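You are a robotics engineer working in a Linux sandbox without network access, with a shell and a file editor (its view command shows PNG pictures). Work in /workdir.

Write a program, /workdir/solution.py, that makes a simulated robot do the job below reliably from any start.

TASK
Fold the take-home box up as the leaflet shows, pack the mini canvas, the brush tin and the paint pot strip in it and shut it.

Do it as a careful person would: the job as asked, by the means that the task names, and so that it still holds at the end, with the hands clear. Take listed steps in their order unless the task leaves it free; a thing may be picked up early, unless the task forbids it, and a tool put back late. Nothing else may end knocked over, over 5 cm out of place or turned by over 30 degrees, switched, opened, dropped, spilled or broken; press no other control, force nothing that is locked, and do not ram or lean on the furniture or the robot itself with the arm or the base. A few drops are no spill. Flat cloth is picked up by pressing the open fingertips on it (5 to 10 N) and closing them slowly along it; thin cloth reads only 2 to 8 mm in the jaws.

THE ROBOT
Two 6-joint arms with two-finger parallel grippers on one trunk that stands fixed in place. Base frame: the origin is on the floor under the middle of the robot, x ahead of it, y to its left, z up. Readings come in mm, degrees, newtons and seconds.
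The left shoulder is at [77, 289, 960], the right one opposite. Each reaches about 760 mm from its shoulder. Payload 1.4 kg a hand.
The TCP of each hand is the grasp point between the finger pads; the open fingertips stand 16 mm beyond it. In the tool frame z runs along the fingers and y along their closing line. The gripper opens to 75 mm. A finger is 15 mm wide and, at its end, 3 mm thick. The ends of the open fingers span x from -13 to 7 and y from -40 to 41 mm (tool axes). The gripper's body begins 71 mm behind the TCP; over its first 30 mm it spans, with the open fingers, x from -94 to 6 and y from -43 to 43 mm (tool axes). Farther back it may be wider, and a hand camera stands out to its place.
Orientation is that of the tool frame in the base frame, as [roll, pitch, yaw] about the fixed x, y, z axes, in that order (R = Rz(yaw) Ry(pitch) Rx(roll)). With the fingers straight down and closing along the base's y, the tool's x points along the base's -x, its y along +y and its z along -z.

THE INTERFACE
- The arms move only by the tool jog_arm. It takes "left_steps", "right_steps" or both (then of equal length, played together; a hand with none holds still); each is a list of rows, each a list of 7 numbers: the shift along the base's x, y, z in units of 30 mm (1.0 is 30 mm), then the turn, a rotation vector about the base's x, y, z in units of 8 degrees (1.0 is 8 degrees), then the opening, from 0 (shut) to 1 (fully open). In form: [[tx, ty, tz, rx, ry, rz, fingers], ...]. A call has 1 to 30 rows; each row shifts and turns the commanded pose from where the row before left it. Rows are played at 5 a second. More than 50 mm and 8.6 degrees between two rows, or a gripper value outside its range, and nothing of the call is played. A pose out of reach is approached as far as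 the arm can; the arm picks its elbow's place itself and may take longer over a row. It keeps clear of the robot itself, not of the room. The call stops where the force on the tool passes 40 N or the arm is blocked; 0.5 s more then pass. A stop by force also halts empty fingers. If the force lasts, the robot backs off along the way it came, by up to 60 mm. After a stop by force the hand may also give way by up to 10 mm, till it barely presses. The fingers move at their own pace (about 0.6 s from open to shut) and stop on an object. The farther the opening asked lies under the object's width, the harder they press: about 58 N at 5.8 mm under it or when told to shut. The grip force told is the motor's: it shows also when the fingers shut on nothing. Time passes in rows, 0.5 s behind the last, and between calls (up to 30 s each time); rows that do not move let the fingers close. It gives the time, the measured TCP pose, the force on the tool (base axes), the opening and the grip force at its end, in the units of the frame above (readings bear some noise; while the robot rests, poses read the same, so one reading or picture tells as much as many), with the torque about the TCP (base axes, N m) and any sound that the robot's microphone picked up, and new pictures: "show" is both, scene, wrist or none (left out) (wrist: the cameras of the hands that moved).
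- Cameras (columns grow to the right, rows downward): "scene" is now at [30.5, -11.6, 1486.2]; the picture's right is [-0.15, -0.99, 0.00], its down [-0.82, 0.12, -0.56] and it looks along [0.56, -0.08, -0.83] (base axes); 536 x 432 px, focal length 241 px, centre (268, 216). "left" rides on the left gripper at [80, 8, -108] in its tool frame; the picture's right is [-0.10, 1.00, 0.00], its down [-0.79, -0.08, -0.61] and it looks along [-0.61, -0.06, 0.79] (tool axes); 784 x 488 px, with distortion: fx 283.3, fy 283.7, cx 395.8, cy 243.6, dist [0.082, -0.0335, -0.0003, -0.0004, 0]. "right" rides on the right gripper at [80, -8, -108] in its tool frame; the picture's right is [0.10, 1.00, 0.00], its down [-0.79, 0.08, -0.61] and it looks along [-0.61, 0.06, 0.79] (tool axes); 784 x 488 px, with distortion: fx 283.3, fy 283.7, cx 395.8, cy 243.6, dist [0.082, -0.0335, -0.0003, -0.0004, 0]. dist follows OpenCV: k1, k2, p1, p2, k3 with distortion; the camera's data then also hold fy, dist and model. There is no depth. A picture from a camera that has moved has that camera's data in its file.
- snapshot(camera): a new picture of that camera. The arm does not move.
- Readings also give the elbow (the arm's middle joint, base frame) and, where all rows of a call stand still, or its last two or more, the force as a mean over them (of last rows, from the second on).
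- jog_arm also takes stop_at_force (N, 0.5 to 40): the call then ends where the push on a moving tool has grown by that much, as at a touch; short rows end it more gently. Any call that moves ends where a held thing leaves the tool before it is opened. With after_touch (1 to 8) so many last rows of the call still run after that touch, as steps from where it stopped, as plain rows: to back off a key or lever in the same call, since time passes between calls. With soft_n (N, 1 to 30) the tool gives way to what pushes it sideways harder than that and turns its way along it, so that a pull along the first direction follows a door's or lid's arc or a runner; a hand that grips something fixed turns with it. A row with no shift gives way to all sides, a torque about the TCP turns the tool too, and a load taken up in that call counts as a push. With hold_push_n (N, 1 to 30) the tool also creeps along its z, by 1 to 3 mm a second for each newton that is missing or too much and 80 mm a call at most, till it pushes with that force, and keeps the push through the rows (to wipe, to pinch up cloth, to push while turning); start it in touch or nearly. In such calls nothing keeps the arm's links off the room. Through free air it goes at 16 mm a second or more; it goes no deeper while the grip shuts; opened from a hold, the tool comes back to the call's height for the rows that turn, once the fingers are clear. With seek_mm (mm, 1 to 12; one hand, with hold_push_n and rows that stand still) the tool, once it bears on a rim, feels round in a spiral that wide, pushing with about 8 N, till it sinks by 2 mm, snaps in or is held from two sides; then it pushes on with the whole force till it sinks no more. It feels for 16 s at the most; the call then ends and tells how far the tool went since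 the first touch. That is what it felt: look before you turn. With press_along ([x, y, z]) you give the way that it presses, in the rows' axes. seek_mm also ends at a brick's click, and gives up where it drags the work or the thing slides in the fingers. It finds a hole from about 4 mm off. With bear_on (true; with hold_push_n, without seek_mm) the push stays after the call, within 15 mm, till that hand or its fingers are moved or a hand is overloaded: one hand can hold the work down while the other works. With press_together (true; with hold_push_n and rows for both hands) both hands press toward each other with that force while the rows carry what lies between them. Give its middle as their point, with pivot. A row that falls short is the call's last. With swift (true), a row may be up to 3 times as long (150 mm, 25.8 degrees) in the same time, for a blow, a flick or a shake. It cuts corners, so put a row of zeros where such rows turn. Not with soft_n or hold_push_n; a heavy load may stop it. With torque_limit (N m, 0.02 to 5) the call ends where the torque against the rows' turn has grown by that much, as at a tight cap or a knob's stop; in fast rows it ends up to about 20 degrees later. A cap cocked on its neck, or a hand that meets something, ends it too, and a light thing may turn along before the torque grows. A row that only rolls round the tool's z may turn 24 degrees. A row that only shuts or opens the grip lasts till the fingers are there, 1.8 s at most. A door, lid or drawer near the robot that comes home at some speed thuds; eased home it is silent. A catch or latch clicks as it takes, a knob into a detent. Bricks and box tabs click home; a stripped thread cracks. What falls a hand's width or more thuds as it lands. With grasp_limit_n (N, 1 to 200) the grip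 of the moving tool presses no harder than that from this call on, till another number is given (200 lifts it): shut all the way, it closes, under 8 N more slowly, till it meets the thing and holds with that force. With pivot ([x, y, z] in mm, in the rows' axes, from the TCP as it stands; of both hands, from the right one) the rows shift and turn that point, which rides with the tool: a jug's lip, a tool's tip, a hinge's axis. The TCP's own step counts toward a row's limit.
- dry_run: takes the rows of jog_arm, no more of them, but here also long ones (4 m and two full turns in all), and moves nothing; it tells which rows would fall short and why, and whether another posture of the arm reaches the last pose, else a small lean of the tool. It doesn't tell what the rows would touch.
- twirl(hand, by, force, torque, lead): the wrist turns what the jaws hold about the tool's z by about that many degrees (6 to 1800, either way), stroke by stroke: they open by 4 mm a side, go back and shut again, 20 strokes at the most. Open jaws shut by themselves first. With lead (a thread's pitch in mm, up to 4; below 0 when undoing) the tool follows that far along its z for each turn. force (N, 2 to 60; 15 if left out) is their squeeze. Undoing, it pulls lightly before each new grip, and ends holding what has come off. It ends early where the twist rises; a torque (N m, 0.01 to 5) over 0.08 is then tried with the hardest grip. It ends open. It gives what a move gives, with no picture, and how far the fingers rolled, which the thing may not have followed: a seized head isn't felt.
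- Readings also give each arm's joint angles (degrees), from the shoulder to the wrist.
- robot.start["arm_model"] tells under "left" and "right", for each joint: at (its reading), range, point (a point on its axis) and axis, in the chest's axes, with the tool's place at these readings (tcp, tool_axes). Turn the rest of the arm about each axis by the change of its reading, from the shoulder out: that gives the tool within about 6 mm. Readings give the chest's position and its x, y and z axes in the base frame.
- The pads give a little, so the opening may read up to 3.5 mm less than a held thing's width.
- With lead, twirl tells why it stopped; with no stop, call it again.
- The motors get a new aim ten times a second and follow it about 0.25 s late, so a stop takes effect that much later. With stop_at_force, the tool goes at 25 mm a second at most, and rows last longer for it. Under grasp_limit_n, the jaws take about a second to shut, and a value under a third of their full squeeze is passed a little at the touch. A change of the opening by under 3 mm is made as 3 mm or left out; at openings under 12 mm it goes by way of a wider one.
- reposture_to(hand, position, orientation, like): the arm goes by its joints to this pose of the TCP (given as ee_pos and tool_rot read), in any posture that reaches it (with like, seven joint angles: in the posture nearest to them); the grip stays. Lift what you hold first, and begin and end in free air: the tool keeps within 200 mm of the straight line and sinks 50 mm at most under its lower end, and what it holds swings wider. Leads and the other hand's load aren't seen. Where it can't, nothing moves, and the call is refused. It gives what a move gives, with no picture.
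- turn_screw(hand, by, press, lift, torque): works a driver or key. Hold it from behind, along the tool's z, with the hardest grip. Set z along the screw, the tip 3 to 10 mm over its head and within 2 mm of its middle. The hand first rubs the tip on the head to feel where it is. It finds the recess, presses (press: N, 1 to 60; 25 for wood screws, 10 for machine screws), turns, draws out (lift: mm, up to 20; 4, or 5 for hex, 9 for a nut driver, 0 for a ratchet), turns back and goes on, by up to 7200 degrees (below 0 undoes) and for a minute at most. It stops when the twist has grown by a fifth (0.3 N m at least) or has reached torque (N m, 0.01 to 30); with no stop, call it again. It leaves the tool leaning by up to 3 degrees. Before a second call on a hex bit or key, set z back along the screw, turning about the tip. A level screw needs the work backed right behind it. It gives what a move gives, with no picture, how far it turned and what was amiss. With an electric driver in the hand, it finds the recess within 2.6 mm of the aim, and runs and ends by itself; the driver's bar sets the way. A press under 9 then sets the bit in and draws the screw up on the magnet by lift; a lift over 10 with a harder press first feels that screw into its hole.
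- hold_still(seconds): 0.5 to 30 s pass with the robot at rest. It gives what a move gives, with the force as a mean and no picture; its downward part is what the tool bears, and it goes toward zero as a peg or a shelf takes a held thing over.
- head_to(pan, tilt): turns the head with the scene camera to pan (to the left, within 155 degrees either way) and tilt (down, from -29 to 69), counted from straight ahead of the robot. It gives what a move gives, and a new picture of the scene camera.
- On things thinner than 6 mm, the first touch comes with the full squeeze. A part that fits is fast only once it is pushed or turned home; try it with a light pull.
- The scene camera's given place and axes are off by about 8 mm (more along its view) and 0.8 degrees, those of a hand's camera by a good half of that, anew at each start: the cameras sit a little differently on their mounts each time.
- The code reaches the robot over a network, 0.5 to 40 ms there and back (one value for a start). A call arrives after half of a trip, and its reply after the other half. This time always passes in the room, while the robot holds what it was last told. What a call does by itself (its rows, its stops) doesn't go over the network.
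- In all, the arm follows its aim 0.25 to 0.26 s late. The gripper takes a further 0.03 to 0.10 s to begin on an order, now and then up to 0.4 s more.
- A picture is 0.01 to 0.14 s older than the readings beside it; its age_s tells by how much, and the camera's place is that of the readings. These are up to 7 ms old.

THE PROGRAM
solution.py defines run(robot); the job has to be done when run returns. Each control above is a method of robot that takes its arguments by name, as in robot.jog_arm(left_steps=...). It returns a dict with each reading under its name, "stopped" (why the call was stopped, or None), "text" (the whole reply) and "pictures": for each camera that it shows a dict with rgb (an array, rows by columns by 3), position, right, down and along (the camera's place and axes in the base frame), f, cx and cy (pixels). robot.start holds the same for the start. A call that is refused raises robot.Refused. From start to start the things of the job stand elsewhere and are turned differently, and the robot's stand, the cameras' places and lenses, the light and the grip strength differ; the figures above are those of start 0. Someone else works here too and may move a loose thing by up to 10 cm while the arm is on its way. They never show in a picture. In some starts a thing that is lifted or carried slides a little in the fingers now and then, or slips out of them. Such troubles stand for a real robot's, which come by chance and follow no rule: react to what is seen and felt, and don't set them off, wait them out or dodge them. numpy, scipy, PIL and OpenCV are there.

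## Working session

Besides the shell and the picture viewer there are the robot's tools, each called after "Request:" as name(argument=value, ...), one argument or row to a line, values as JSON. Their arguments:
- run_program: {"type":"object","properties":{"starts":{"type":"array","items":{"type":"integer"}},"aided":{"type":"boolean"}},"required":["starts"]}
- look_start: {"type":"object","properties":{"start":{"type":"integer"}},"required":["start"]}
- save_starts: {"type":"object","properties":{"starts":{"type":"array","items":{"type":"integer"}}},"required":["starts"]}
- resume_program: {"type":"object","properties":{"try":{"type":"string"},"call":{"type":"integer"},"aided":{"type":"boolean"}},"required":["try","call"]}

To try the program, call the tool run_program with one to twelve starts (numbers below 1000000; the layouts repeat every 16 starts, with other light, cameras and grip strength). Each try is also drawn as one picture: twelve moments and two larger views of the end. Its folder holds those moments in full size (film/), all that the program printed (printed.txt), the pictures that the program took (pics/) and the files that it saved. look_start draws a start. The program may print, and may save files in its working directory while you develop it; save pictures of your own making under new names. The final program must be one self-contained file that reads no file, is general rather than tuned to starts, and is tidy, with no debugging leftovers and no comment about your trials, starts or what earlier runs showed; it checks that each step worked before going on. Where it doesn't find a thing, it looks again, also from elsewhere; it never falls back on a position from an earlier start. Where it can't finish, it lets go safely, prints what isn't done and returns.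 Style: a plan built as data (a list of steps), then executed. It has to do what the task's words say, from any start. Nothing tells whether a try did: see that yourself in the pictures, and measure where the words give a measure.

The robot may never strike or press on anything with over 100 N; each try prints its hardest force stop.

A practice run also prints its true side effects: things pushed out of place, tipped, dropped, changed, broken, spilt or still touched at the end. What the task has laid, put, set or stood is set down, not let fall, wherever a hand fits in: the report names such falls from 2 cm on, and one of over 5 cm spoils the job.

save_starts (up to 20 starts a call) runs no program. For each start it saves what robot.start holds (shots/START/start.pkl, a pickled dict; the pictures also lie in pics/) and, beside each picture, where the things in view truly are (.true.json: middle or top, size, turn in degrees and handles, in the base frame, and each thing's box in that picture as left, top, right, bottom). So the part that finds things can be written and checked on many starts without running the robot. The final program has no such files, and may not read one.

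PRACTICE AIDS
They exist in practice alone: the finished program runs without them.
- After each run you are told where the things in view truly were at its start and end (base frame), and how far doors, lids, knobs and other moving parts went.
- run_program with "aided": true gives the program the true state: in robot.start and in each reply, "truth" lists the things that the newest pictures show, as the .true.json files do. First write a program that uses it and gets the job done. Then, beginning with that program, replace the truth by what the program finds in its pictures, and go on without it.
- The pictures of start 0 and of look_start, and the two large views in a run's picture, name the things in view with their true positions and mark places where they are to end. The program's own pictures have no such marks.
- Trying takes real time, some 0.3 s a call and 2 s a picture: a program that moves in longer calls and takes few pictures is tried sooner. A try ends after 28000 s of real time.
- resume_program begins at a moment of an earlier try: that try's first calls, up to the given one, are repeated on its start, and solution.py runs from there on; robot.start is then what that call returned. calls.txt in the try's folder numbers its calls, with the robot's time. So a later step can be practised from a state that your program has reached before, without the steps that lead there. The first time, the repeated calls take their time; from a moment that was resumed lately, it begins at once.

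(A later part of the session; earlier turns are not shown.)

```bash
cd /workdir/src; cat job1.py
```

```text
def sin(deg):
    return np.sin(np.radians(deg))

def cos(deg):
    return np.cos(np.radians(deg))

def lean(deg, toward):
    """The fingers' direction when they are tilted from straight down so as to point that way."""
    return sin(deg) * unit([*toward, 0]) - cos(deg) * Z

def waypoint(tip, R, opening=None, pushes=(), twist=(0, 0, 0)):
    """A waypoint from the place between the fingertips and the (point, force) pairs that the hand is to exert."""
    p = np.array(tip, float) - R @ TIP
    force = sum((np.array(f, float) for _, f in pushes), np.zeros(3))
    moment = sum((np.cross(at - p, f) for at, f in pushes), np.array(twist, float))
    return p, R, opening, np.r_[force, moment]

class Worker:
    """Keeps track of the box and brings the hands to it."""

    def __init__(self, rig):
        self.rig = rig
        self.box = None
        self.busy, self.held = set(), None
        self.head_error = np.zeros(6)
        self.items, self.views = {}, {}
        self.near = self.back = self.end = None

    def pose(self, *args, **more):
        """A waypoint given in the box's frame."""
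        p, R, opening, wrench = waypoint(*args, **more)
        Q = self.box.R
        return self.box.t + Q @ p, Q @ R, opening, np.r_[Q @ wrench[:3], Q @ wrench[3:]]

    def here(self, h):
        arm = self.rig.arm[h]
        return arm.true(arm.goal, 0 * arm.goal)

    def easiest(self, h, plan, choices):
        """The first of the choices whose waypoints the arm reaches with room to spare."""
        slacks = []
        for choice in choices:
            way = plan(choice)
            p, R = way[0][:2]
            slacks.append(self.rig.arm[h].slack([(np.r_[p[:2], max(p[2], TABLE + 95)], R)] + way[::max(1, len(way) // 4)] + way[-1:]))
            if slacks[-1] > 6:
                break
        if max(slacks) < 3: print('   tight', h, np.argmax(slacks), round(max(slacks)))  # DEV
        return choices[int(np.argmax(slacks))]

    def rise(self, *hands, height=110):
        """Lifts hands straight up; one that is stretched out too far for that goes the rest of the way by its shoulder."""
        for h in hands:
            arm, (p, R) = self.rig.arm[h], self.here(h)
            if p[2] < TABLE + height + 10:
                ups = [(np.r_[p[:2], z], Q) for z in np.linspace(TABLE + height + 16, p[2], 4)[:3] for Q in (R, tool(-Z, R[:, 0]))]
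                up = next((up for up in ups if arm.slack([between((p, R), up, s) for s in (0.25, 0.5, 0.75, 1)], arm.goal) > 2), None)
                if up is not None:
                    self.rig.move({h: [up]})
                path = [arm.goal]
                while arm.true(path[-1])[0][2] < TABLE + height + 10:
                    path.append(path[-1] - [0, 2.5, 0, 0, 0, 0])
                if path[1:]:
                    self.rig.play({h: [(q, arm.opening, np.zeros(6)) for q in path[1:]]})

    def send(self, goals, within=25):
        """Takes hands up from the work and through the air to these poses."""
        goals = {h: g for h, g in goals.items() if np.linalg.norm(self.here(h)[0] - g[0]) > within}
        if goals:
            self.rise(*goals, height=max(110, self.box_height() + 15))
            self.rig.swing(goals)
            self.busy -= set(goals)

    def box_height(self):
        return 0 if self.box is None else max(self.box.point(n, [0, y, 0])[2] for n, y in (('flap', 361), ('flap', 316), ('inner', -203), ('top', -148)))

    def park(self, *hands):
        self.send({h: (np.array([290.0, 400 if h == 'left' else -440, 930]), DOWN, 75) for h in hands})

    def watch(self, *hands):
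        goals = {}
        for h in hands:
            x, y = self.box.place[:2]
            p = np.array([min(x - 80, 380), max(y + 230, 40), 960] if h == 'left' else [min(x - 50, 410), y - 70, 975])
            p[2] = max(p[2], TABLE + self.box_height() + 50)
            turns = [tool(lean(k, (0, -1) if h == 'left' else (1, 1)), -X) for k in (0, 8, 16, 24)]
            goals[h] = (p, self.easiest(h, lambda R: [(p, R)], turns), 75)
        self.send(goals)

    def leaning(self, h, at):
        """Fingers down, but pointing outward as far as the distance from the arm's base asks."""
        out = at[:2] - self.rig.arm[h].kin.point[0][:2]
        return tool(lean(np.interp(np.linalg.norm(out), [180, 270, 410, 670], [-25, 0, 0, 45]), out), [*-out, 0])

    def view(self, name, doubt=None):
        cam = self.rig.picture(name)
        if name == 'scene':
            cam.nudge(self.head_error)
            for arm in self.rig.arm.values():
                arm.hide(cam)
        doubt = doubt or ((0.02, 0.2) if name == 'scene' else (1.2, 4.0) if name in self.busy else (0.8, 3.0))
        self.views[name] = View(cam, np.array([450, -100, TABLE]) if self.box is None else self.box.t, doubt)
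        return self.views[name]

    def track(self, views, loose, span):
        """Fits the box to some pictures; loose gives the ranges of the hinges that may have moved."""
        box, loose = Box(*self.box.place, self.box.angle), dict(loose)
        known = ~on_panels([n for name in loose for n in carried(name)])
        box.place += search_place(box, views, known, span, span / 3.5)
        fit = Fit(box, views)
        fit.refine((6, 4), known)
        for chain in (('front', 'inner'), ('back', 'lid')):
            if set(chain) <= set(loose):
                box.angle.update(search_angles(box, views, {name: loose[name] for name in chain}, 7.5))
                loose.update({name: (box.angle[name] - 10, box.angle[name] + 10) for name in chain})
        for name in HINGES:
            if name in loose:
                fit.loosen(name, *loose[name])
        fit.refine((4, 3))
        for name in HINGES:
            if name not in ('top', 'back') and name not in self.fast() and fit.unexplained(name):
                self.tell(f'unexplained {name} {box.angle[name]:.0f}')
                fit.loosen(name, max(-10, box.angle[name] - 40), min(110, box.angle[name] + 40))
                fit.refine((3,))
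        fit.refine((2,))
        box.angle.update(self.fast())
        return fit

    def fast(self):
        """The hinges that the tabs hold, once these have clicked."""
        return dict.fromkeys(('front', 'top', 'inner', 'sideN', 'sideF', 'fearN', 'fearF'), 89.5) if self.rig.clicks >= 2 else {}

    def look(self, *hands, **loose):
        """Finds the box afresh with the head's camera and the hands'; a free hand looks from where it is and from above."""
        self.box.angle.update(self.fast())
        close = [self.view(h) for h in hands if loose and h not in self.busy and self.rig.arm[h].tip()[2] < TABLE + 125]
        for attempt in range(3):
            self.watch(*[h for h in hands if h not in self.busy])
            views = [self.view(name) for name in (*hands, 'scene')] + close
            for span in (30, 120):
                fit = self.track(deepcopy(views), loose, span)
                if fit.hits.sum() > 70 and np.average(fit.share, weights=fit.hits / (fit.share + 0.01) + 1) > 0.6 - 0.05 * attempt:
                    self.box = fit.box
                    for k, h in enumerate(hands):
                        if fit.share[k] > 0.6 and h not in self.busy:
                            self.rig.arm[h].learn(fit.views[k].cam, fit.camera_spread(k))
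                    self.tell('look', fit=fit)
                    return
                self.tell(f'poor {span}', fit=fit)
            hands, close, loose = HANDS, [], {**self.bent_ones(), **loose}
        raise Trouble('the box is not to be seen')

    def bent_ones(self):
        return {name: (a - 25, min(a + 25, 110)) for name, a in self.box.angle.items() if a > 8 and name != 'top' and name not in self.fast()}

    def register(self, h, view, rough=False):
        """Learns where a hand truly is from its picture of the box; tells whether the picture showed the box as expected."""
        box = Box(*self.box.place, self.box.angle)
        if rough:
            *shift, turn = search_place(box, [view], True, 60, 12)
            arm = view.cam.pivot - box.t
            view.cam.nudge(np.r_[0, 0, -turn, rot(Z, -turn) @ (arm - [*shift, 0]) - arm])
        fit = Fit(box, [view], (0.1, 0.1, 0.03))
        fit.refine((20, 14, 10, 6, 4, 3, 2) if rough else (8, 6, 4, 3, 2))
        good = fit.hits[0] > 20 and fit.share[0] > 0.55
        self.tell('aim' if good else 'poor aim', h=h, fit=fit)
        if good:
            self.rig.arm[h].learn(view.cam, fit.camera_spread(0))
        return good or fit.hits[0] < 20 * fit.share[0]

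    def approach(self, h, goal, opening=75, clear=70, gap=8, check=True):
        """Brings a hand to rest just over a waypoint, after a look from on high that the box is still there."""
        p, R = goal[:2]
        clear += max(0, max(-(part @ R[2]).min() for part in hand_parts(opening)) - 16)
        arm = self.rig.arm[h]
        here, inward = arm.true(), unit((arm.kin.point[0] - p) * [1, 1, 0])
        if np.linalg.norm(here[0] - p) > 60 or np.linalg.norm(rotvec(R @ here[1].T)) > 35:
            self.rise(h, height=clear)
            overs = [np.r_[p[:2], max(p[2] + gap, TABLE + clear + 16)] + k * inward for k in range(0, 30, 4)]
            self.rig.swing({h: (next((over for over in overs if arm.slack([(over, R)]) > 1), overs[0]), R, opening)})
        if check and not self.register(h, self.view(h, (1.0, 3.0))):
            self.confirm()
        self.busy.add(h)
        self.rig.go(h, p + gap * Z, R, opening, settle=3)

    def confirm(self):
        """Makes sure with the head's camera that nobody has moved the box."""
        fit = self.track([self.view('scene')], {}, 30)
        if fit.hits[0] > 30 and (fit.share[0] < 0.45 or np.linalg.norm(fit.box.t - self.box.t) > 7):
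            raise Trouble('the box has moved')

    def holds(self, h, width):
        """Whether the fingers have shut on something of about this width."""
        return max(0.8, 0.6 * width - 2) < self.rig.arm[h].gap < 1.15 * width + 4

    def lift_off(self, h):
        self.rise(h, height=72)
        self.busy.discard(h)

    def let_go(self, h, opening=44, back=0):
        """Takes the push off a hand, opens it and lifts it clear."""
        p, R = self.here(h)
        opening = min(75, max(opening, self.rig.arm[h].opening))
        self.rig.move({h: [(p, R)] + [(p, R, opening)] * 4 + [(p - back * R[:, 2], R)]}, grasp_limit_n=200)
        self.lift_off(h)

    def free_hands(self):
        for h in sorted(self.busy, reverse=True):
            self.let_go(h, self.rig.arm[h].gap + 15 if self.rig.arm[h].gap > 0.8 else 0)

    def start_over(self):
        """Frees both hands after some trouble and looks how things stand."""
        self.free_hands()
        self.park('left')
        if self.box is not None:
            self.look('right', **self.bent_ones())

    def survey(self):
        """Finds the blank, the things to pack and the free part of the table."""
        self.park(*HANDS)
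        view = self.view('scene', (0.5, 10.0))
        box = find_blank(view)
        if box is None:
            raise Trouble('the blank is not to be seen')
        fit = Fit(box, [view])
        fit.refine((12, 8, 5, 3, 3))
        if fit.share[0] < 0.7:
            raise Trouble('the blank does not look flat')
        self.box, self.head_error = box, self.head_error + fit.moved[-6:]
        self.find_items(view, ITEMS)
        self.near, self.back, self.end = find_table(view, box, self.items)
        self.tell(f'table {self.near} {self.back} {self.end}', fit=fit)

    def find_items(self, view, names):
        for name in names:
            place = find_item(view, name)
            for p in ([330, 150, 990], [420, 300, 960], [330, 0, 990]):
                if place is None:
                    self.send({'left': (np.array(p, float), tool(lean(12, (1, -0.5)), -X), 75)})
                    place = find_item(self.view('left'), name)
            if place is None:
                raise Trouble(f'the {name} is not to be seen')
            self.items[name] = place

    def find_hands(self):
        """Gives each arm's model a first sighting of the blank."""
        self.watch(*HANDS)
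        for h in HANDS:
            if not self.register(h, self.view(h, (4.0, 12.0)), rough=True) or not self.rig.arm[h].seen:
                raise Trouble(f'the {h} hand does not see the blank')

    def calibrate(self, h):
        """Looks at the flat blank from several postures, to learn the arm's errors and where its fingertips are."""
        arm, pictures = self.rig.arm[h], []
        self.park('left' if h == 'right' else 'right')
        for at, tilt, roll in SIGHTINGS[h]:
            p = self.box.t + self.box.R @ at
            R = self.easiest(h, lambda R: [(p, R)], [rot(np.cross(self.leaning(h, p)[:, 0], -Z), -k) @ self.leaning(h, p) @ rot(Z, roll) for k in (tilt, 0, 10)])
            self.rise(h)
            self.rig.swing({h: (p, R, 75)})
            view = self.view(h, (2.5, 8.0))
            self.register(h, view, rough=len(pictures) < 2)
            pictures.append(view.cam.rgb)
        cam = self.rig.picture(h)
        cam.rgb = np.max(pictures, 0)
        mount = find_tips(cam, *arm.true(), arm.gap)
        self.tell(f'mount {mount} was {arm.mount_t}')
        if mount is not None and np.linalg.norm(mount - arm.mount_t) < 16:
            arm.mount_t = mount
            arm.refit()
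            arm.refit()

    def shove(self, paths, opening, press, turning=True, check=True):
        """Presses fingertips on something flat and slides it; paths: hand -> points for its tips."""
        ways = {}
        for h, path in paths.items():
            farthest = max(path, key=lambda p: np.linalg.norm((p - self.rig.arm[h].kin.point[0])[:2]))
            turns = [self.leaning(h, p if turning else farthest) for p in path]
            pulls = [0.45 * unit(b - a + 1e-6) - Z for a, b in zip(path, path[1:])]
            ways[h] = [waypoint(path[0], turns[0], None, [(path[0], -press * k * Z)]) for k in (0, 1)]
            ways[h] += [waypoint(p, R, None, [(p, press * f)]) for p, R, f in zip(path, turns, pulls[:1] + pulls)]
            self.approach(h, ways[h][0], opening, check=check)
        self.rig.move({h: way[:2] for h, way in ways.items()}, speed=5)
        self.rig.move({h: way[2:] for h, way in ways.items()}, speed=12)
        ends = {h: way[-1] for h, way in ways.items()}
        for _ in range(3):
            lags = {h: (paths[h][-1] - self.rig.arm[h].tip()) * [1, 1, 0] for h in paths}
            if max(np.linalg.norm(lag) for lag in lags.values()) < 5:
                break
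            self.tell(f'lag {np.round(list(lags.values()))[:, :2].ravel()}')
            ends = {h: (p + np.clip(lags[h], -15, 15), *rest) for h, (p, *rest) in ends.items()}
            self.rig.move({h: [end] * 2 for h, end in ends.items()}, speed=8)
        self.rig.move({h: [waypoint(self.rig.arm[h].tip(), end[1])] for h, end in ends.items()}, speed=12)
        self.rise(*paths, height=70)
        self.busy -= set(paths)

    def lies_at(self, x, y, least, spare=0):
        """Whether the box lies straight, and no farther off than x nor nearer than the least."""
        return least - spare < self.box.place[0] < x + 12 + spare and (np.abs(self.box.place[1:] - [y, WORK_YAW]) < [16 + spare, 7.5 + spare / 3]).all()

    def station(self, best=400, least=380, margin=100):
        """How far off the box is to lie (on the table, clear of what stands behind, else at the best x), and how near it may."""
        x = max(self.near + margin, min(best, self.back - 180))
        return x, min(x - 11, max(least, self.near + margin - 11))

    def front_place(self):
        """Where the box is to lie while its front is folded: the farther off, the more to the left."""
        x, least = self.station(385, 368, 62)
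        return x, WORK_Y + 0.8 * max(0, x - 385), least

    def place(self, x, y, least):
        """Slides the box to a place: with both hands if it has to turn as well, else with the right alone."""
        for _ in range(4):
            if self.lies_at(x, y, least):
                return
            self.free_hands()
            self.park('left')
            start, goal = self.box.place, np.array([x, y, WORK_YAW])
            front = np.array([15, -150 if self.box.angle['front'] < 10 else -35, CARD])
            if abs(start[2] - WORK_YAW) >= 6 and np.linalg.norm((self.box.t + self.box.R @ front - self.rig.arm['left'].kin.point[0])[:2]) < 620:
                boxes = [Box(*p) for p in np.linspace(start, goal, int(max(np.abs(goal - start) / [10, 10, 2])) + 2)]
                self.shove({h: [b.t + b.R @ at for b in boxes] for h, at in (('right', [0, 160, CARD]), ('left', front))}, 0, 8)
                self.park('left')
            else:
                goal[2] = start[2]
                self.shove({'right': [b.t + b.R @ [0, 20, CARD] for b in (self.box, Box(*goal))]}, 75, 10, turning=False)
            self.box.place = goal
            self.look('right')
        if not self.lies_at(x, y, least, 8):
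            raise Trouble('the box does not slide to its place')

    def lay_straight(self):
        x, least = self.station()
        self.place(x, WORK_Y, least)
        fit = Fit(self.box, [self.view('scene', (0.3, 4.0))])
        fit.refine((4, 3, 2))
        self.head_error = self.head_error + fit.moved[-6:]

class Handler(Worker):
    """Moves the things that are to be packed."""

    def in_tub(self, place):
        return self.box.angle['front'] > 70 and np.abs((np.r_[place[:2], TABLE] - self.box.t) @ self.box.R).max() < 86

    def grasp(self, name, place, grip, opening=None, raised=0.0, press=0.0):
        """A waypoint with the fingers on either side of a thing."""
        skew, pitch, roll, flip = grip
        R = rot(Z, place[2] + skew + flip) @ rot(Y, pitch) @ rot(X, roll) @ DOWN
        height = CARD * self.in_tub(place) + 5.5 + 5 * abs(sin(pitch)) + ITEMS[name][1] / 2 * abs(sin(roll))
        tip = np.r_[place[:2], TABLE + height + raised] + (11 - height) * np.r_[R[:2, 2], 0]
        return waypoint(tip, R, opening, [(tip, -press * Z)])

    def span(self, name, place, grip):
        """How wide the fingers open for a grip."""
        return ITEMS[name][1] / cos(grip[0]) + 18 * abs(sin(grip[0])) / cos(grip[0]) + (10 if self.in_tub(place) else 22)

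    def can_grasp(self, h, name, place, grip):
        """Whether a hand reaches a thing so, without meeting the tub's walls."""
        way, opening = [self.grasp(name, place, grip, raised=z) for z in (70, 0)], self.span(name, place, grip)
        points = (np.vstack([finger_points(opening) + TIP, HAND_HULL]) @ way[1][1].T + way[1][0] - self.box.t) @ self.box.R
        walls = np.abs(points[points[:, 2] < 56, :2] - [0, 3]).max(1) - (87 if self.in_tub(place) else 97)
        clear = (walls < 0).all() if self.in_tub(place) else (walls > 0).all() or self.box.angle['front'] < 70
        return opening <= 75 and clear and self.rig.arm[h].slack(way) > 3

    def find_grip(self, h, name, goals):
        """A grip for a thing and the first of the goals that it can be carried to with that grip, or None."""
        start, fits = tuple(self.items[name]), cache(lambda place, grip: self.can_grasp(h, name, place, grip))
        for goal, grip in product(goals, GRIPS):
            if fits(start, grip) and fits(tuple(goal), (0, *grip[1:])):
                ends = self.grasp(name, start, grip, raised=68), self.grasp(name, goal, (0, *grip[1:]), raised=68)
                if self.rig.arm[h].slack([between(*ends, s) for s in np.linspace(0, 1, 7)]) > 2:
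                    return grip, goal
        return None

    def sight(self, h, name, place, grip):
        """Finds a thing with a hand's camera, near where it is thought to be, or else anywhere."""
        p, R = self.grasp(name, place, grip, raised=70)[:2]
        self.send({h: (p, R, 75)}, within=0)
        found = find_item(self.view(h), name, place, 45 if self.in_tub(place) else 130, CARD * self.in_tub(place))
        self.tell(f'sight {name} {None if found is None else found - place}')
        if found is None:
            self.park(*HANDS)
            self.find_items(self.view('scene'), [name])
        else:
            self.items[name] = found + [0, 0, 180 * np.round((place[2] - found[2]) / 180)]
        return found is not None and (np.abs(self.items[name] - place) < [20, 20, 10]).all()

    def carry(self, h, name, goals):
        """Picks a thing up and sets it down at the first of the goals that the hand can do; tells whether there was one."""
        for _ in range(4):
            found = self.find_grip(h, name, goals)
            if found is None:
                return False
            self.park(*set(HANDS) - {h})
            if any(self.in_tub(place) for place in (self.items[name], found[1])):
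                self.look(h)
            if self.sight(h, name, self.items[name], found[0]):
                break
        else:
            raise Trouble(f'the {name} is not where it seems')
        (grip, goal), start = found, self.items[name]
        held, opening, over = (0, *grip[1:]), self.span(name, start, grip), 68 if self.in_tub(goal) else 26
        self.tell(f'carry {h} {grip} to {np.round(goal)}', item=name)
        self.busy.add(h)
        self.rig.move({h: [self.grasp(name, start, grip, opening, z) for z in (60, 22)]}, settle=1)
        self.rig.move({h: [self.grasp(name, start, grip)]}, speed=8, settle=1)
        self.rig.move({h: [self.grasp(name, start, grip, 0)] * 10}, grasp_limit_n=25)
        self.tell('grip', h)
        way = [self.grasp(name, start, grip, raised=over), self.grasp(name, goal, held, raised=over)]
        went = self.holds(h, ITEMS[name][1]) and self.rig.move({h: way[:1]}, speed=12) and self.rig.move({h: way[1:]}, speed=20, settle=1)
        if went and self.holds(h, ITEMS[name][1]):
            self.rig.move({h: [self.grasp(name, goal, held, raised=6)]}, speed=10, settle=1)
            self.rig.move({h: [self.grasp(name, goal, held, press=2)] * 3}, speed=4)
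            self.tell('down', h)
            self.items[name] = np.array(goal, float)
        self.let_go(h, self.rig.arm[h].gap + 8)
        self.sight(h, name, self.items[name], held)
        self.tell('left it', item=name)
        return True

    def shift(self, name, wish, least_y, facing=None):
        """The left hand takes a thing to a free place near the wished one, if need be pointing it at something."""
        start, base = self.items[name], self.rig.arm['left'].kin.point[0][:2]
        yaw = start[2] if facing is None else np.degrees(np.arctan2(*(wish - facing)[::-1]))
        if not self.carry('left', name, self.free_spots(name, wish, least_y, yaw)):
            top = np.r_[start[:2], TABLE + ITEMS[name][2] + 2]
            self.shove({'left': [top, top + np.r_[80 * unit(base - start[:2]), 0]]}, 0, 6, check=False)
            self.park('left')
            self.find_items(self.view('scene'), [name])

    def free_spots(self, name, wish, least_y, yaw):
        """Places for a thing on the free part of the table and clear of the other things, the nearest to the wish first."""
        spots = np.mgrid[self.near + 40:self.back - 60:10, least_y:max(self.end - 40, least_y + 90):10].reshape(2, -1).T
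        reach = np.linalg.norm(spots - self.rig.arm['left'].kin.point[0][:2], axis=1)
        found = []
        for turn in (0, 25, -25, 50, -50, 90):
            corners = spots[:, None] + outline(name, (0, 0, yaw + turn))
            out = np.maximum([self.near + 22, least_y] - corners, corners - [self.back - 45, self.end - 22]).max((1, 2))
            tight = np.max([30 - apart(corners, outline(other, self.items[other])) for other in set(self.items) - {name}], 0)
            cost = np.linalg.norm(spots - wish, axis=1) + abs(turn) + 2 * np.maximum(0, abs(reach - 350) - 100) + 25 * np.maximum(0, np.maximum(out, tight))
            for _ in range(4):
                k = cost.argmin()
                found += [(cost[k], *spots[k], yaw + turn + flip) for flip in (0, 180)]
                cost[np.linalg.norm(spots - spots[k], axis=1) < 35] = np.inf
        found.sort()
        return [spot for cost, *spot in found if cost < found[0][0] + 200]

    def in_the_way(self):
        reach = {name: outline(name, place)[:, 1].min() for name, place in self.items.items()}
        return sorted((name for name in reach if reach[name] < self.front_place()[1] + 255), key=lambda name: -self.items[name][1])

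    def make_room(self):
        """Takes the things that lie where the front is to be folded farther to the left."""
        for name in self.in_the_way():
            self.shift(name, self.items[name][:2], self.front_place()[1] + 268)
```

```bash
cd /workdir/src; cat job2.py
```

```text
def overbend(rest):
    """How far a crease has to be bent so that it springs back to this angle."""
    return 22 + (rest - 6) / 0.61

class Folder(Handler):
    """Folds the blank into an open tub."""

    def roller(self, name, R0):
        """Waypoints for a hand with one fingertip on the card, d inside a crease, tilted about that tip."""
        hinge, out = (np.array([*v, 0.0]) for v in FLAPS[name][:2])
        axis, corner = np.cross(out, Z), 5 * abs(R0[2, 0])

        def at(d, tilt, gap, opening, press, twist=0.0, pull=0.0):
            inner = hinge - d * out + (CARD + corner * cos(tilt) + 2.5 * max(sin(tilt), 0)) * Z
            Q = rot(axis, tilt)
            return self.pose(inner + Q @ out * gap / 2, Q @ R0, opening, [(inner, -press * Z - pull * out)], axis * twist)
        return at

    def pinch_plan(self, name, aim, tilt, R0):
        """Pinches a flat panel between its crease and its edge and tips it up: stages (waypoints, speed, squeeze), way back, angle."""
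        at, w = self.roller(name, R0), FLAPS[name][2]

        def shut(gap, *rest):
            return at((gap - w) / 2 + 1, -3.5, gap, *rest)

        land = [shut(w + 13, w + 13, 0), shut(w + 13, w + 13, 10, -250), shut(w + 4, w + 3, 10, -250), shut(w + 4, None, PRESS, -500)]
        land += [shut(w + 1.5, w - 7, PRESS, -500)] * 5
        turn = [at(1, t, w + 1, w - 7 - 4 * (t > 12), np.interp(t, [15, 40], [PRESS, 14]), min(420, 40 + 20 * t), 3) for t in (3, 7, 11, *np.linspace(17, tilt, int(tilt / 6) - 1))]
        back = [at(1, tilt, w + 1, w + 6, 8), at(3, tilt * 0.7, w + 8, 75, 3), at(8, 10, 75, 75, 0)]
        return [(land, 6, 17), (turn[:3], 20, 11), (turn[3:], 20, 18)], back, tilt + 3

    def roll_plan(self, name, aim, tilt, R0):
        """One fingertip holds the card down inside the crease while the other finger rolls the raised panel over."""
        at, w, start = self.roller(name, R0), FLAPS[name][2], self.box.angle[name]
        d = min(w - 5, 64 - w * cos(start))
        height = min(w * sin(start), w * sin(66) - d * sin(tilt))

        def rolled(phi):
            turn = np.degrees(np.arcsin((height + d * sin(phi)) / w))
            return phi + turn, min(75, w * cos(turn) + d * cos(phi) + 1.4 * sin(turn))

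        first = rolled(0)[1]
        land = [at(d, 0, 75, 75, 0), at(d, 0, 75, 75, PRESS)] + [at(d, 0, first, first - 4, PRESS, 0, PULL / 2)] * 5
        turn = []
        for phi in np.linspace(4, tilt, 10):
            angle, gap = rolled(phi)
            turn.append(at(d, phi, gap, gap - 4, PRESS, np.clip(60 + 15 * (angle - start), 0, ROLL_TORQUE), PULL))
        if angle - tilt > 45:
            angle = max(angle, min(aim, tilt + 90 + np.degrees(np.arcsin(max(0, d * cos(tilt) - 4) / w))))
            over = angle - tilt - 90
            last = d * cos(tilt) - w * sin(over) + 1.4 if over < 0 else (1.4 + d * sin(angle) + 3.3 * cos(angle)) / cos(over)
            turn += [at(d, tilt, g, g - 3, PRESS, ROLL_TORQUE, PULL * min(1, g / 25)) for g in np.linspace(gap, last, int((gap - last) / 3.2) + 1)[1:]]
            gap = last
        back = [at(d, tilt - (tilt - 10) * s, gap + (75 - gap) * s, gap + (75 - gap) * s, 10 - 7 * s, 200 - 200 * s) for s in np.linspace(0, 1, 8)[1:]]
        return [(land, 6, 9), (turn, 20, 9)], back + [at(d, 5, 75, 75, 0)], angle

    def bring(self, name):
        """Lays the box where the right hand can work on a panel."""
        self.free_hands()
        self.park('left')
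        x, least = self.station(*STATIONS[FLAPS[name][1]])
        self.place(x, WORK_Y, least)

    def crease(self, name, rest):
        """One stroke of the right hand that bends a side, a wing or the flap farther up."""
        self.bring(name)
        h, out, flat = 'right', [*FLAPS[name][1], 0], self.box.angle[name] < 15
        aim = min(overbend(rest), 137 if name.startswith('side') else 166)
        plan, slants, tilts = (self.pinch_plan, [0], (56, 50, 44, 40, 35)) if flat else (self.roll_plan, [0, 15, -15, 28, -28], (44, 40, 35, 30, 25))
        options = []
        for tilt, slant, side in product(tilts, slants, (1, -1)):
            stages, back, angle = plan(name, aim, tilt, rot(out, slant) @ tool(-Z, side * np.cross(out, Z)))
            slack = self.rig.arm[h].slack([stages[0][0][0], stages[-1][0][-1]])
            options.append((min(angle, aim) - abs(angle - aim) / 9 - tilt / 4 - abs(slant) / 3 + min(slack, 8) - 200 * (slack < 2), stages, back, angle, tilt, slant, side))
        _, stages, back, *chosen = max(options, key=lambda option: option[0])
        self.tell(f'stroke {name} from {self.box.angle[name]:.0f}: {np.round(chosen)}')
        self.approach(h, stages[0][0][0], stages[0][0][0][2], gap=5)
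        went = all(self.rig.move({h: way}, speed=speed, grasp_limit_n=squeeze) for way, speed, squeeze in stages)
        self.tell('top', h)
        self.rig.wait(3.5 if self.rig.arm[h].squeeze > 3 or not flat else 0.5)
        if went and self.rig.move({h: back}, speed=15, grasp_limit_n=200):
            self.lift_off(h)
        else:
            self.let_go(h, self.rig.arm[h].gap + 15, back=40)
        self.look(h, **{name: (0, 110)})

    def turn_panel(self, at, start, aim, rest, torque, opening):
        """The right hand grips a standing panel and bends it; at(angle, opening, torque) gives its waypoints. Tells whether it held."""
        h = 'right'
        self.approach(h, at(start), opening, clear=72, gap=0)
        self.rig.move({h: [at(start, g) for g in CLOSING]}, grasp_limit_n=200)
        self.tell('grip', h)
        went = self.holds(h, CARD) and self.rig.move({h: [at(a, 0, torque * min(1, (a - start) / 21)) for a in np.linspace(start, aim, 20)]}, speed=10, settle=1)
        if went:
            self.tell('top', h)
            self.rig.wait(3)
            self.rig.move({h: [at(a) for a in np.linspace(aim, rest, 6)]}, speed=15)
        self.let_go(h, 26)
        return went

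    def overturn(self, name, rest):
        """Grips the far side from above and turns it inward as far as it goes."""
        def at(facing, angle, opening=0, torque=0):
            Q, t = frames({name: angle})[name]
            tip = Q @ [-112, 10 * facing, CARD / 2] + t
            return self.pose(tip, Q @ tool(X, facing * Y), opening, [(tip, -torque / 120 * Z)], torque * Y)

        self.bring(name)
        start, facing = self.easiest('right', lambda c: [at(c[1], a) for a in (c[0], 110, 137)], list(product((76, 83, 90), (1, -1))))
        self.turn_panel(partial(at, facing), start, 137, max(rest, start), 400, 70)
        self.look('right', **{name: (0, 110)})

    def hold(self, h, at, tilt, press):
        """Presses the flat card down with the shut fingers, leaning away from the other hand."""
        tip, toward = np.array([*at, CARD + 1]), 1 if h == 'left' else -1
        R = self.easiest(h, lambda R: [self.pose(tip, R)], [rot(Y, k) @ tool(lean(t, (0, toward)), X) for t in (tilt, tilt + 10) for k in (0, 10, 20, 30)])
        self.approach(h, self.pose(tip, R), 0, clear=80)
        self.rig.move({h: [self.pose(tip, R), self.pose(tip, R, None, [(tip, -press * Z)])]}, speed=5)
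        self.tell('hold', h)

    def steady(self, x):
        """The left hand grips a side wall of the tub near the front and holds the tub down by it."""
        h, tip = 'left', np.array([x, -60, 40.0])
        R = self.easiest(h, lambda R: [self.pose(tip, R)], [rot(Y, k) @ tool(lean(44, (0, 1)), -Y) for k in (0, 6, 12)])
        self.approach(h, self.pose(tip, R), 44, clear=72, gap=0)
        self.rig.move({h: [self.pose(tip, R, g) for g in CLOSING if g < 44]}, grasp_limit_n=20)
        self.rig.move({h: [self.pose(tip, R, None, [(tip, -8 * Z)])]}, grasp_limit_n=20)
        self.tell('steady', h)

    def secure(self, x):
        """Has the left hand hold the box, on the side that x tells."""
        formed = self.box.angle['front'] > 70
        if 'left' not in self.busy or self.held != (x, formed):
            self.free_hands()
            best, least = self.station(395, 372)
            self.place(best, self.box.place[1] if formed else WORK_Y - 1.4 * max(0, best - 410), least)
            self.park('right')
            if formed:
                self.steady(86.4 * x)
            else:
                self.hold('left', (55 * x, -188), 42, 18)
            self.held = (x, formed)

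    def tuck(self, name, rest):
        """Grips an ear from above and turns it inward, far enough that it springs back to its place."""
        h, sx, sy, side = 'right', (1 if name[-1] == 'N' else -1), (1 if name[0] == 'b' else -1), 'side' + name[-1]
        self.secure(-sx if sy < 0 or self.box.angle['front'] > 70 else 1)
        start, aim = self.box.angle[name], overbend(rest) - 3

        def at(grip, angle, opening=0, torque=0):
            facing, tilt, ahead = grip
            Q, t = frames({side: 89, name: max(angle, ahead)})[name]
            tip = Q @ [sx * 117, sy * (128 + 10 * facing), CARD / 2] + t
            R = Q @ tool([-sx * cos(tilt), sy * sin(tilt), 0], facing * sy * Y)
            return self.pose(tip, R, opening, twist=torque * sx * sy * Z)

        grips = [(facing, tilt, ahead) for tilt in (0, -12, 12) for ahead in (0, 12, 24) for facing in (-1, 1)]
        grip = self.easiest(h, lambda g: [at(g, a) for a in np.linspace(start, aim, 5)], grips)
        went = self.turn_panel(partial(at, grip), start, aim, rest, 170, 70)
        self.box.angle[name] = rest if went else start
        self.look(h, **{name: (rest - 30, rest + 20) if went else (-10, 120)})

    def prop(self):
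        """The right hand lifts the blank by a side wall, so that the left fingers can go under the end of the front."""
        def at(side, facing, opening, raised=0):
            S = rot(X, -raised)
            tip = self.box.point(side, [FLAPS[side][1][0] * 116, 10, CARD / 2], **{side: 88})
            return self.pose(S @ (tip - 361 * Y) + 361 * Y, S @ tool(-Z, facing * Y), opening)

        grip = self.easiest('right', lambda g: [at(*g, 0)], list(product(('sideN', 'sideF'), (1, -1))))
        under = [self.pose([18, y, 14], tool(lean(58, (0, 1)), X)) for y in (-228, -183)]
        self.approach('left', under[0], 0, clear=50, gap=2)
        self.approach('right', at(*grip, 50), 50, clear=72, gap=0)
        self.rig.move({'right': [at(*grip, g) for g in CLOSING if g < 50]}, grasp_limit_n=200)
        if not (self.holds('right', CARD) and self.rig.move({'right': [at(*grip, 0, 3.5)]}, speed=8, settle=1)):
            raise Trouble('the blank does not come up')
        self.tell('lifted', 'right')
        self.rig.move({'left': under[1:]}, speed=8, settle=1)
        self.tell('under', 'left')
        self.rig.move({'right': [at(*grip, 0, 2.5)]}, speed=8)
        self.let_go('right', 30)

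    def bend_top(self):
        """Creases the wall top, with the front wall held flat."""
        h, R = 'left', tool(lean(58, (0, 1)), X)

        def lift(top):
            Q, t = frames({'top': top})['inner']
            flat = np.array([18, -186, 0.0])
            local = flat + finger_points(0) @ R.T @ Q
            tip = Q @ (flat - local[inside(PANELS['inner'][3], local), 2].max() * Z) + t
            return self.pose(np.maximum(tip, [-999, -999, 12]), R, 0)

        self.free_hands()
        self.park(h)
        self.place(*self.front_place())
        self.prop()
        self.look('right', front=(0, 0))
        self.hold('right', (22, -124), 14, 18)
        self.rig.follow(h, [lift(a) for a in np.linspace(28, 88, 7)], 10, tries=2)
        self.tell('up', h)
        self.rig.wait(3)
        self.rig.move({h: [lift(a) for a in (70, 50, 30)]}, speed=15)
        self.let_go('right', 0)
        self.box.angle.update(front=0, inner=1)
        self.look('right', top=(0, 90))

    def raise_front(self):
        """The left fingers push the front wall upright while the right hand holds the bottom down."""
        h, R = 'left', tool(lean(58, (0, 1)), X)

        def lift(front, out):
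            return self.pose(np.maximum(self.box.point('front', [18, -91.6 - out, -4], front=front), [-99, -999, 9]), R, 0)

        self.hold('right', (18, 20), 22, 22)
        if h not in self.busy:
            self.approach(h, lift(0, 100), 0, clear=90, gap=4)
        path = ((0, 68), (4, 62), (9, 58), (15, 54), (24, 50), (34, 48), (45, 46), (56, 45), (67, 45), (77, 45), (84, 45), (90, 45))
        self.rig.follow(h, [lift(*point) for point in path], 10, tries=2)
        self.tell('up', h)

    def curl(self):
        """With one finger outside the upright front wall, the other rolls the wall top and the inner wall over the ears."""
        h, rest, upright = 'left', self.box.angle['top'] + self.box.angle['inner'], tool(-Z, X)

        def span(curl, opened=1.0, push=0, brace=0):
            top = min(curl, 92)
            upper = self.box.point('inner', [18, -187, -1], front=90, top=top, inner=curl - top)
            lower = self.box.point('front', [18, -np.interp(curl, [100, 135, 180], [136, 120, 112]), -1], front=90)
            Q, gap = rot(X, np.clip(np.degrees(np.arctan2(*(upper - lower)[:0:-1])), 0, 58)), opened * np.linalg.norm(upper - lower)
            return self.pose(lower + gap / 2 * Q @ Y, Q @ upright, gap, [(upper, push * unit([0, -0.42, -0.9])), (lower, brace * Y)])

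        self.rig.move({h: [span(rest, s, 0, 3) for s in (0.2, 0.4, 0.6, 0.8, 1)]}, speed=8)
        self.tell('open', h, peek=True)
        for curl, push, brace in ((60, 1, 3), (75, 3, 2), (90, 5, 1), (100, 9, 0), (110, 12, 0), (120, 12, 0), (130, 9, 0), (145, 6, 0), (160, 4, 0)):
            self.rig.move({h: [span(max(curl, rest), 1, push, brace)] * 4}, speed=8)
            self.tell(f'curl {curl}', h, peek=True)
        self.rig.follow(h, [self.pose([18, -81, 18], upright, 26)], 14, within=4)
        self.tell('low', h, peek=True)

    def iron(self):
        """Squeezes the double wall at its foot and strokes it downward, which drives the tabs into their slots."""
        h = 'left'

        def at(y, z, opening, press=0):
            tip = np.array([18, y, z])
            return self.pose(tip, tool(-Z, X), opening, [(tip, -press * Z)])

        self.rig.move({h: [at(-83, 20, 22)] * 3}, speed=6, settle=1, grasp_limit_n=30)
        for y, gap in ((-85, 18), (-87, 13), (-88, 0), (-88, 0)):
            self.rig.move({h: [at(y, 20, gap)] * 5})
        self.tell('shut', h, peek=True)
        self.rig.move({h: [at(-88, 20, 0)] * 4}, grasp_limit_n=8)
        self.rig.move({h: [at(-88, 12, 0, press) for press in (8, 14, 20) for _ in range(4)]}, speed=4)
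        self.tell('ironed', h)
        self.rig.move({h: [at(-88, 12, 14, 14)] * 4 + [at(-86, 14, 18)] * 3}, speed=4)
        self.tell('eased', h, peek=True)

    def bear_down(self, press):
        """Lays the edges of the open left fingers over the front wall and presses."""
        R, tip = tool(lean(58, (0, 1)), -Y), np.array([0, -77, 53.0])
        self.approach('left', self.pose(tip + 6 * Z, R), 75, clear=80, gap=4)
        self.rig.move({'left': [self.pose(tip, R)] + [self.pose(tip, R, None, [(np.array([0, -85, 56]), -press * Z)])] * 3}, speed=6)
        self.tell('bear', 'left', peek=True)

    def hooked(self):
        return self.box.angle['front'] > 78 and self.box.angle['top'] + self.box.angle['inner'] > 160

    def close_front(self):
        """Raises the front wall, rolls it over the ears and clicks its tabs home."""
        if self.hooked():
            self.approach('left', self.pose([18, -86, 45], tool(-Z, X)), 34, clear=75, gap=0)
        else:
            self.raise_front()
            self.ck('u')  # DEV
            self.curl()
        for _ in range(2):
            if self.rig.clicks < 2:
                self.iron()
        self.let_go('left', 34)
        self.free_hands()
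        self.park('left')
        self.box.angle.update(front=88, top=48, inner=130, sideN=86, sideF=86, fearN=89, fearF=89)
        self.look('right', **{} if self.fast() else dict(front=(0, 98), inner=(0, 135)))
        if self.hooked():
            self.park('right')
            self.bear_down(18)
            self.let_go('left')
```

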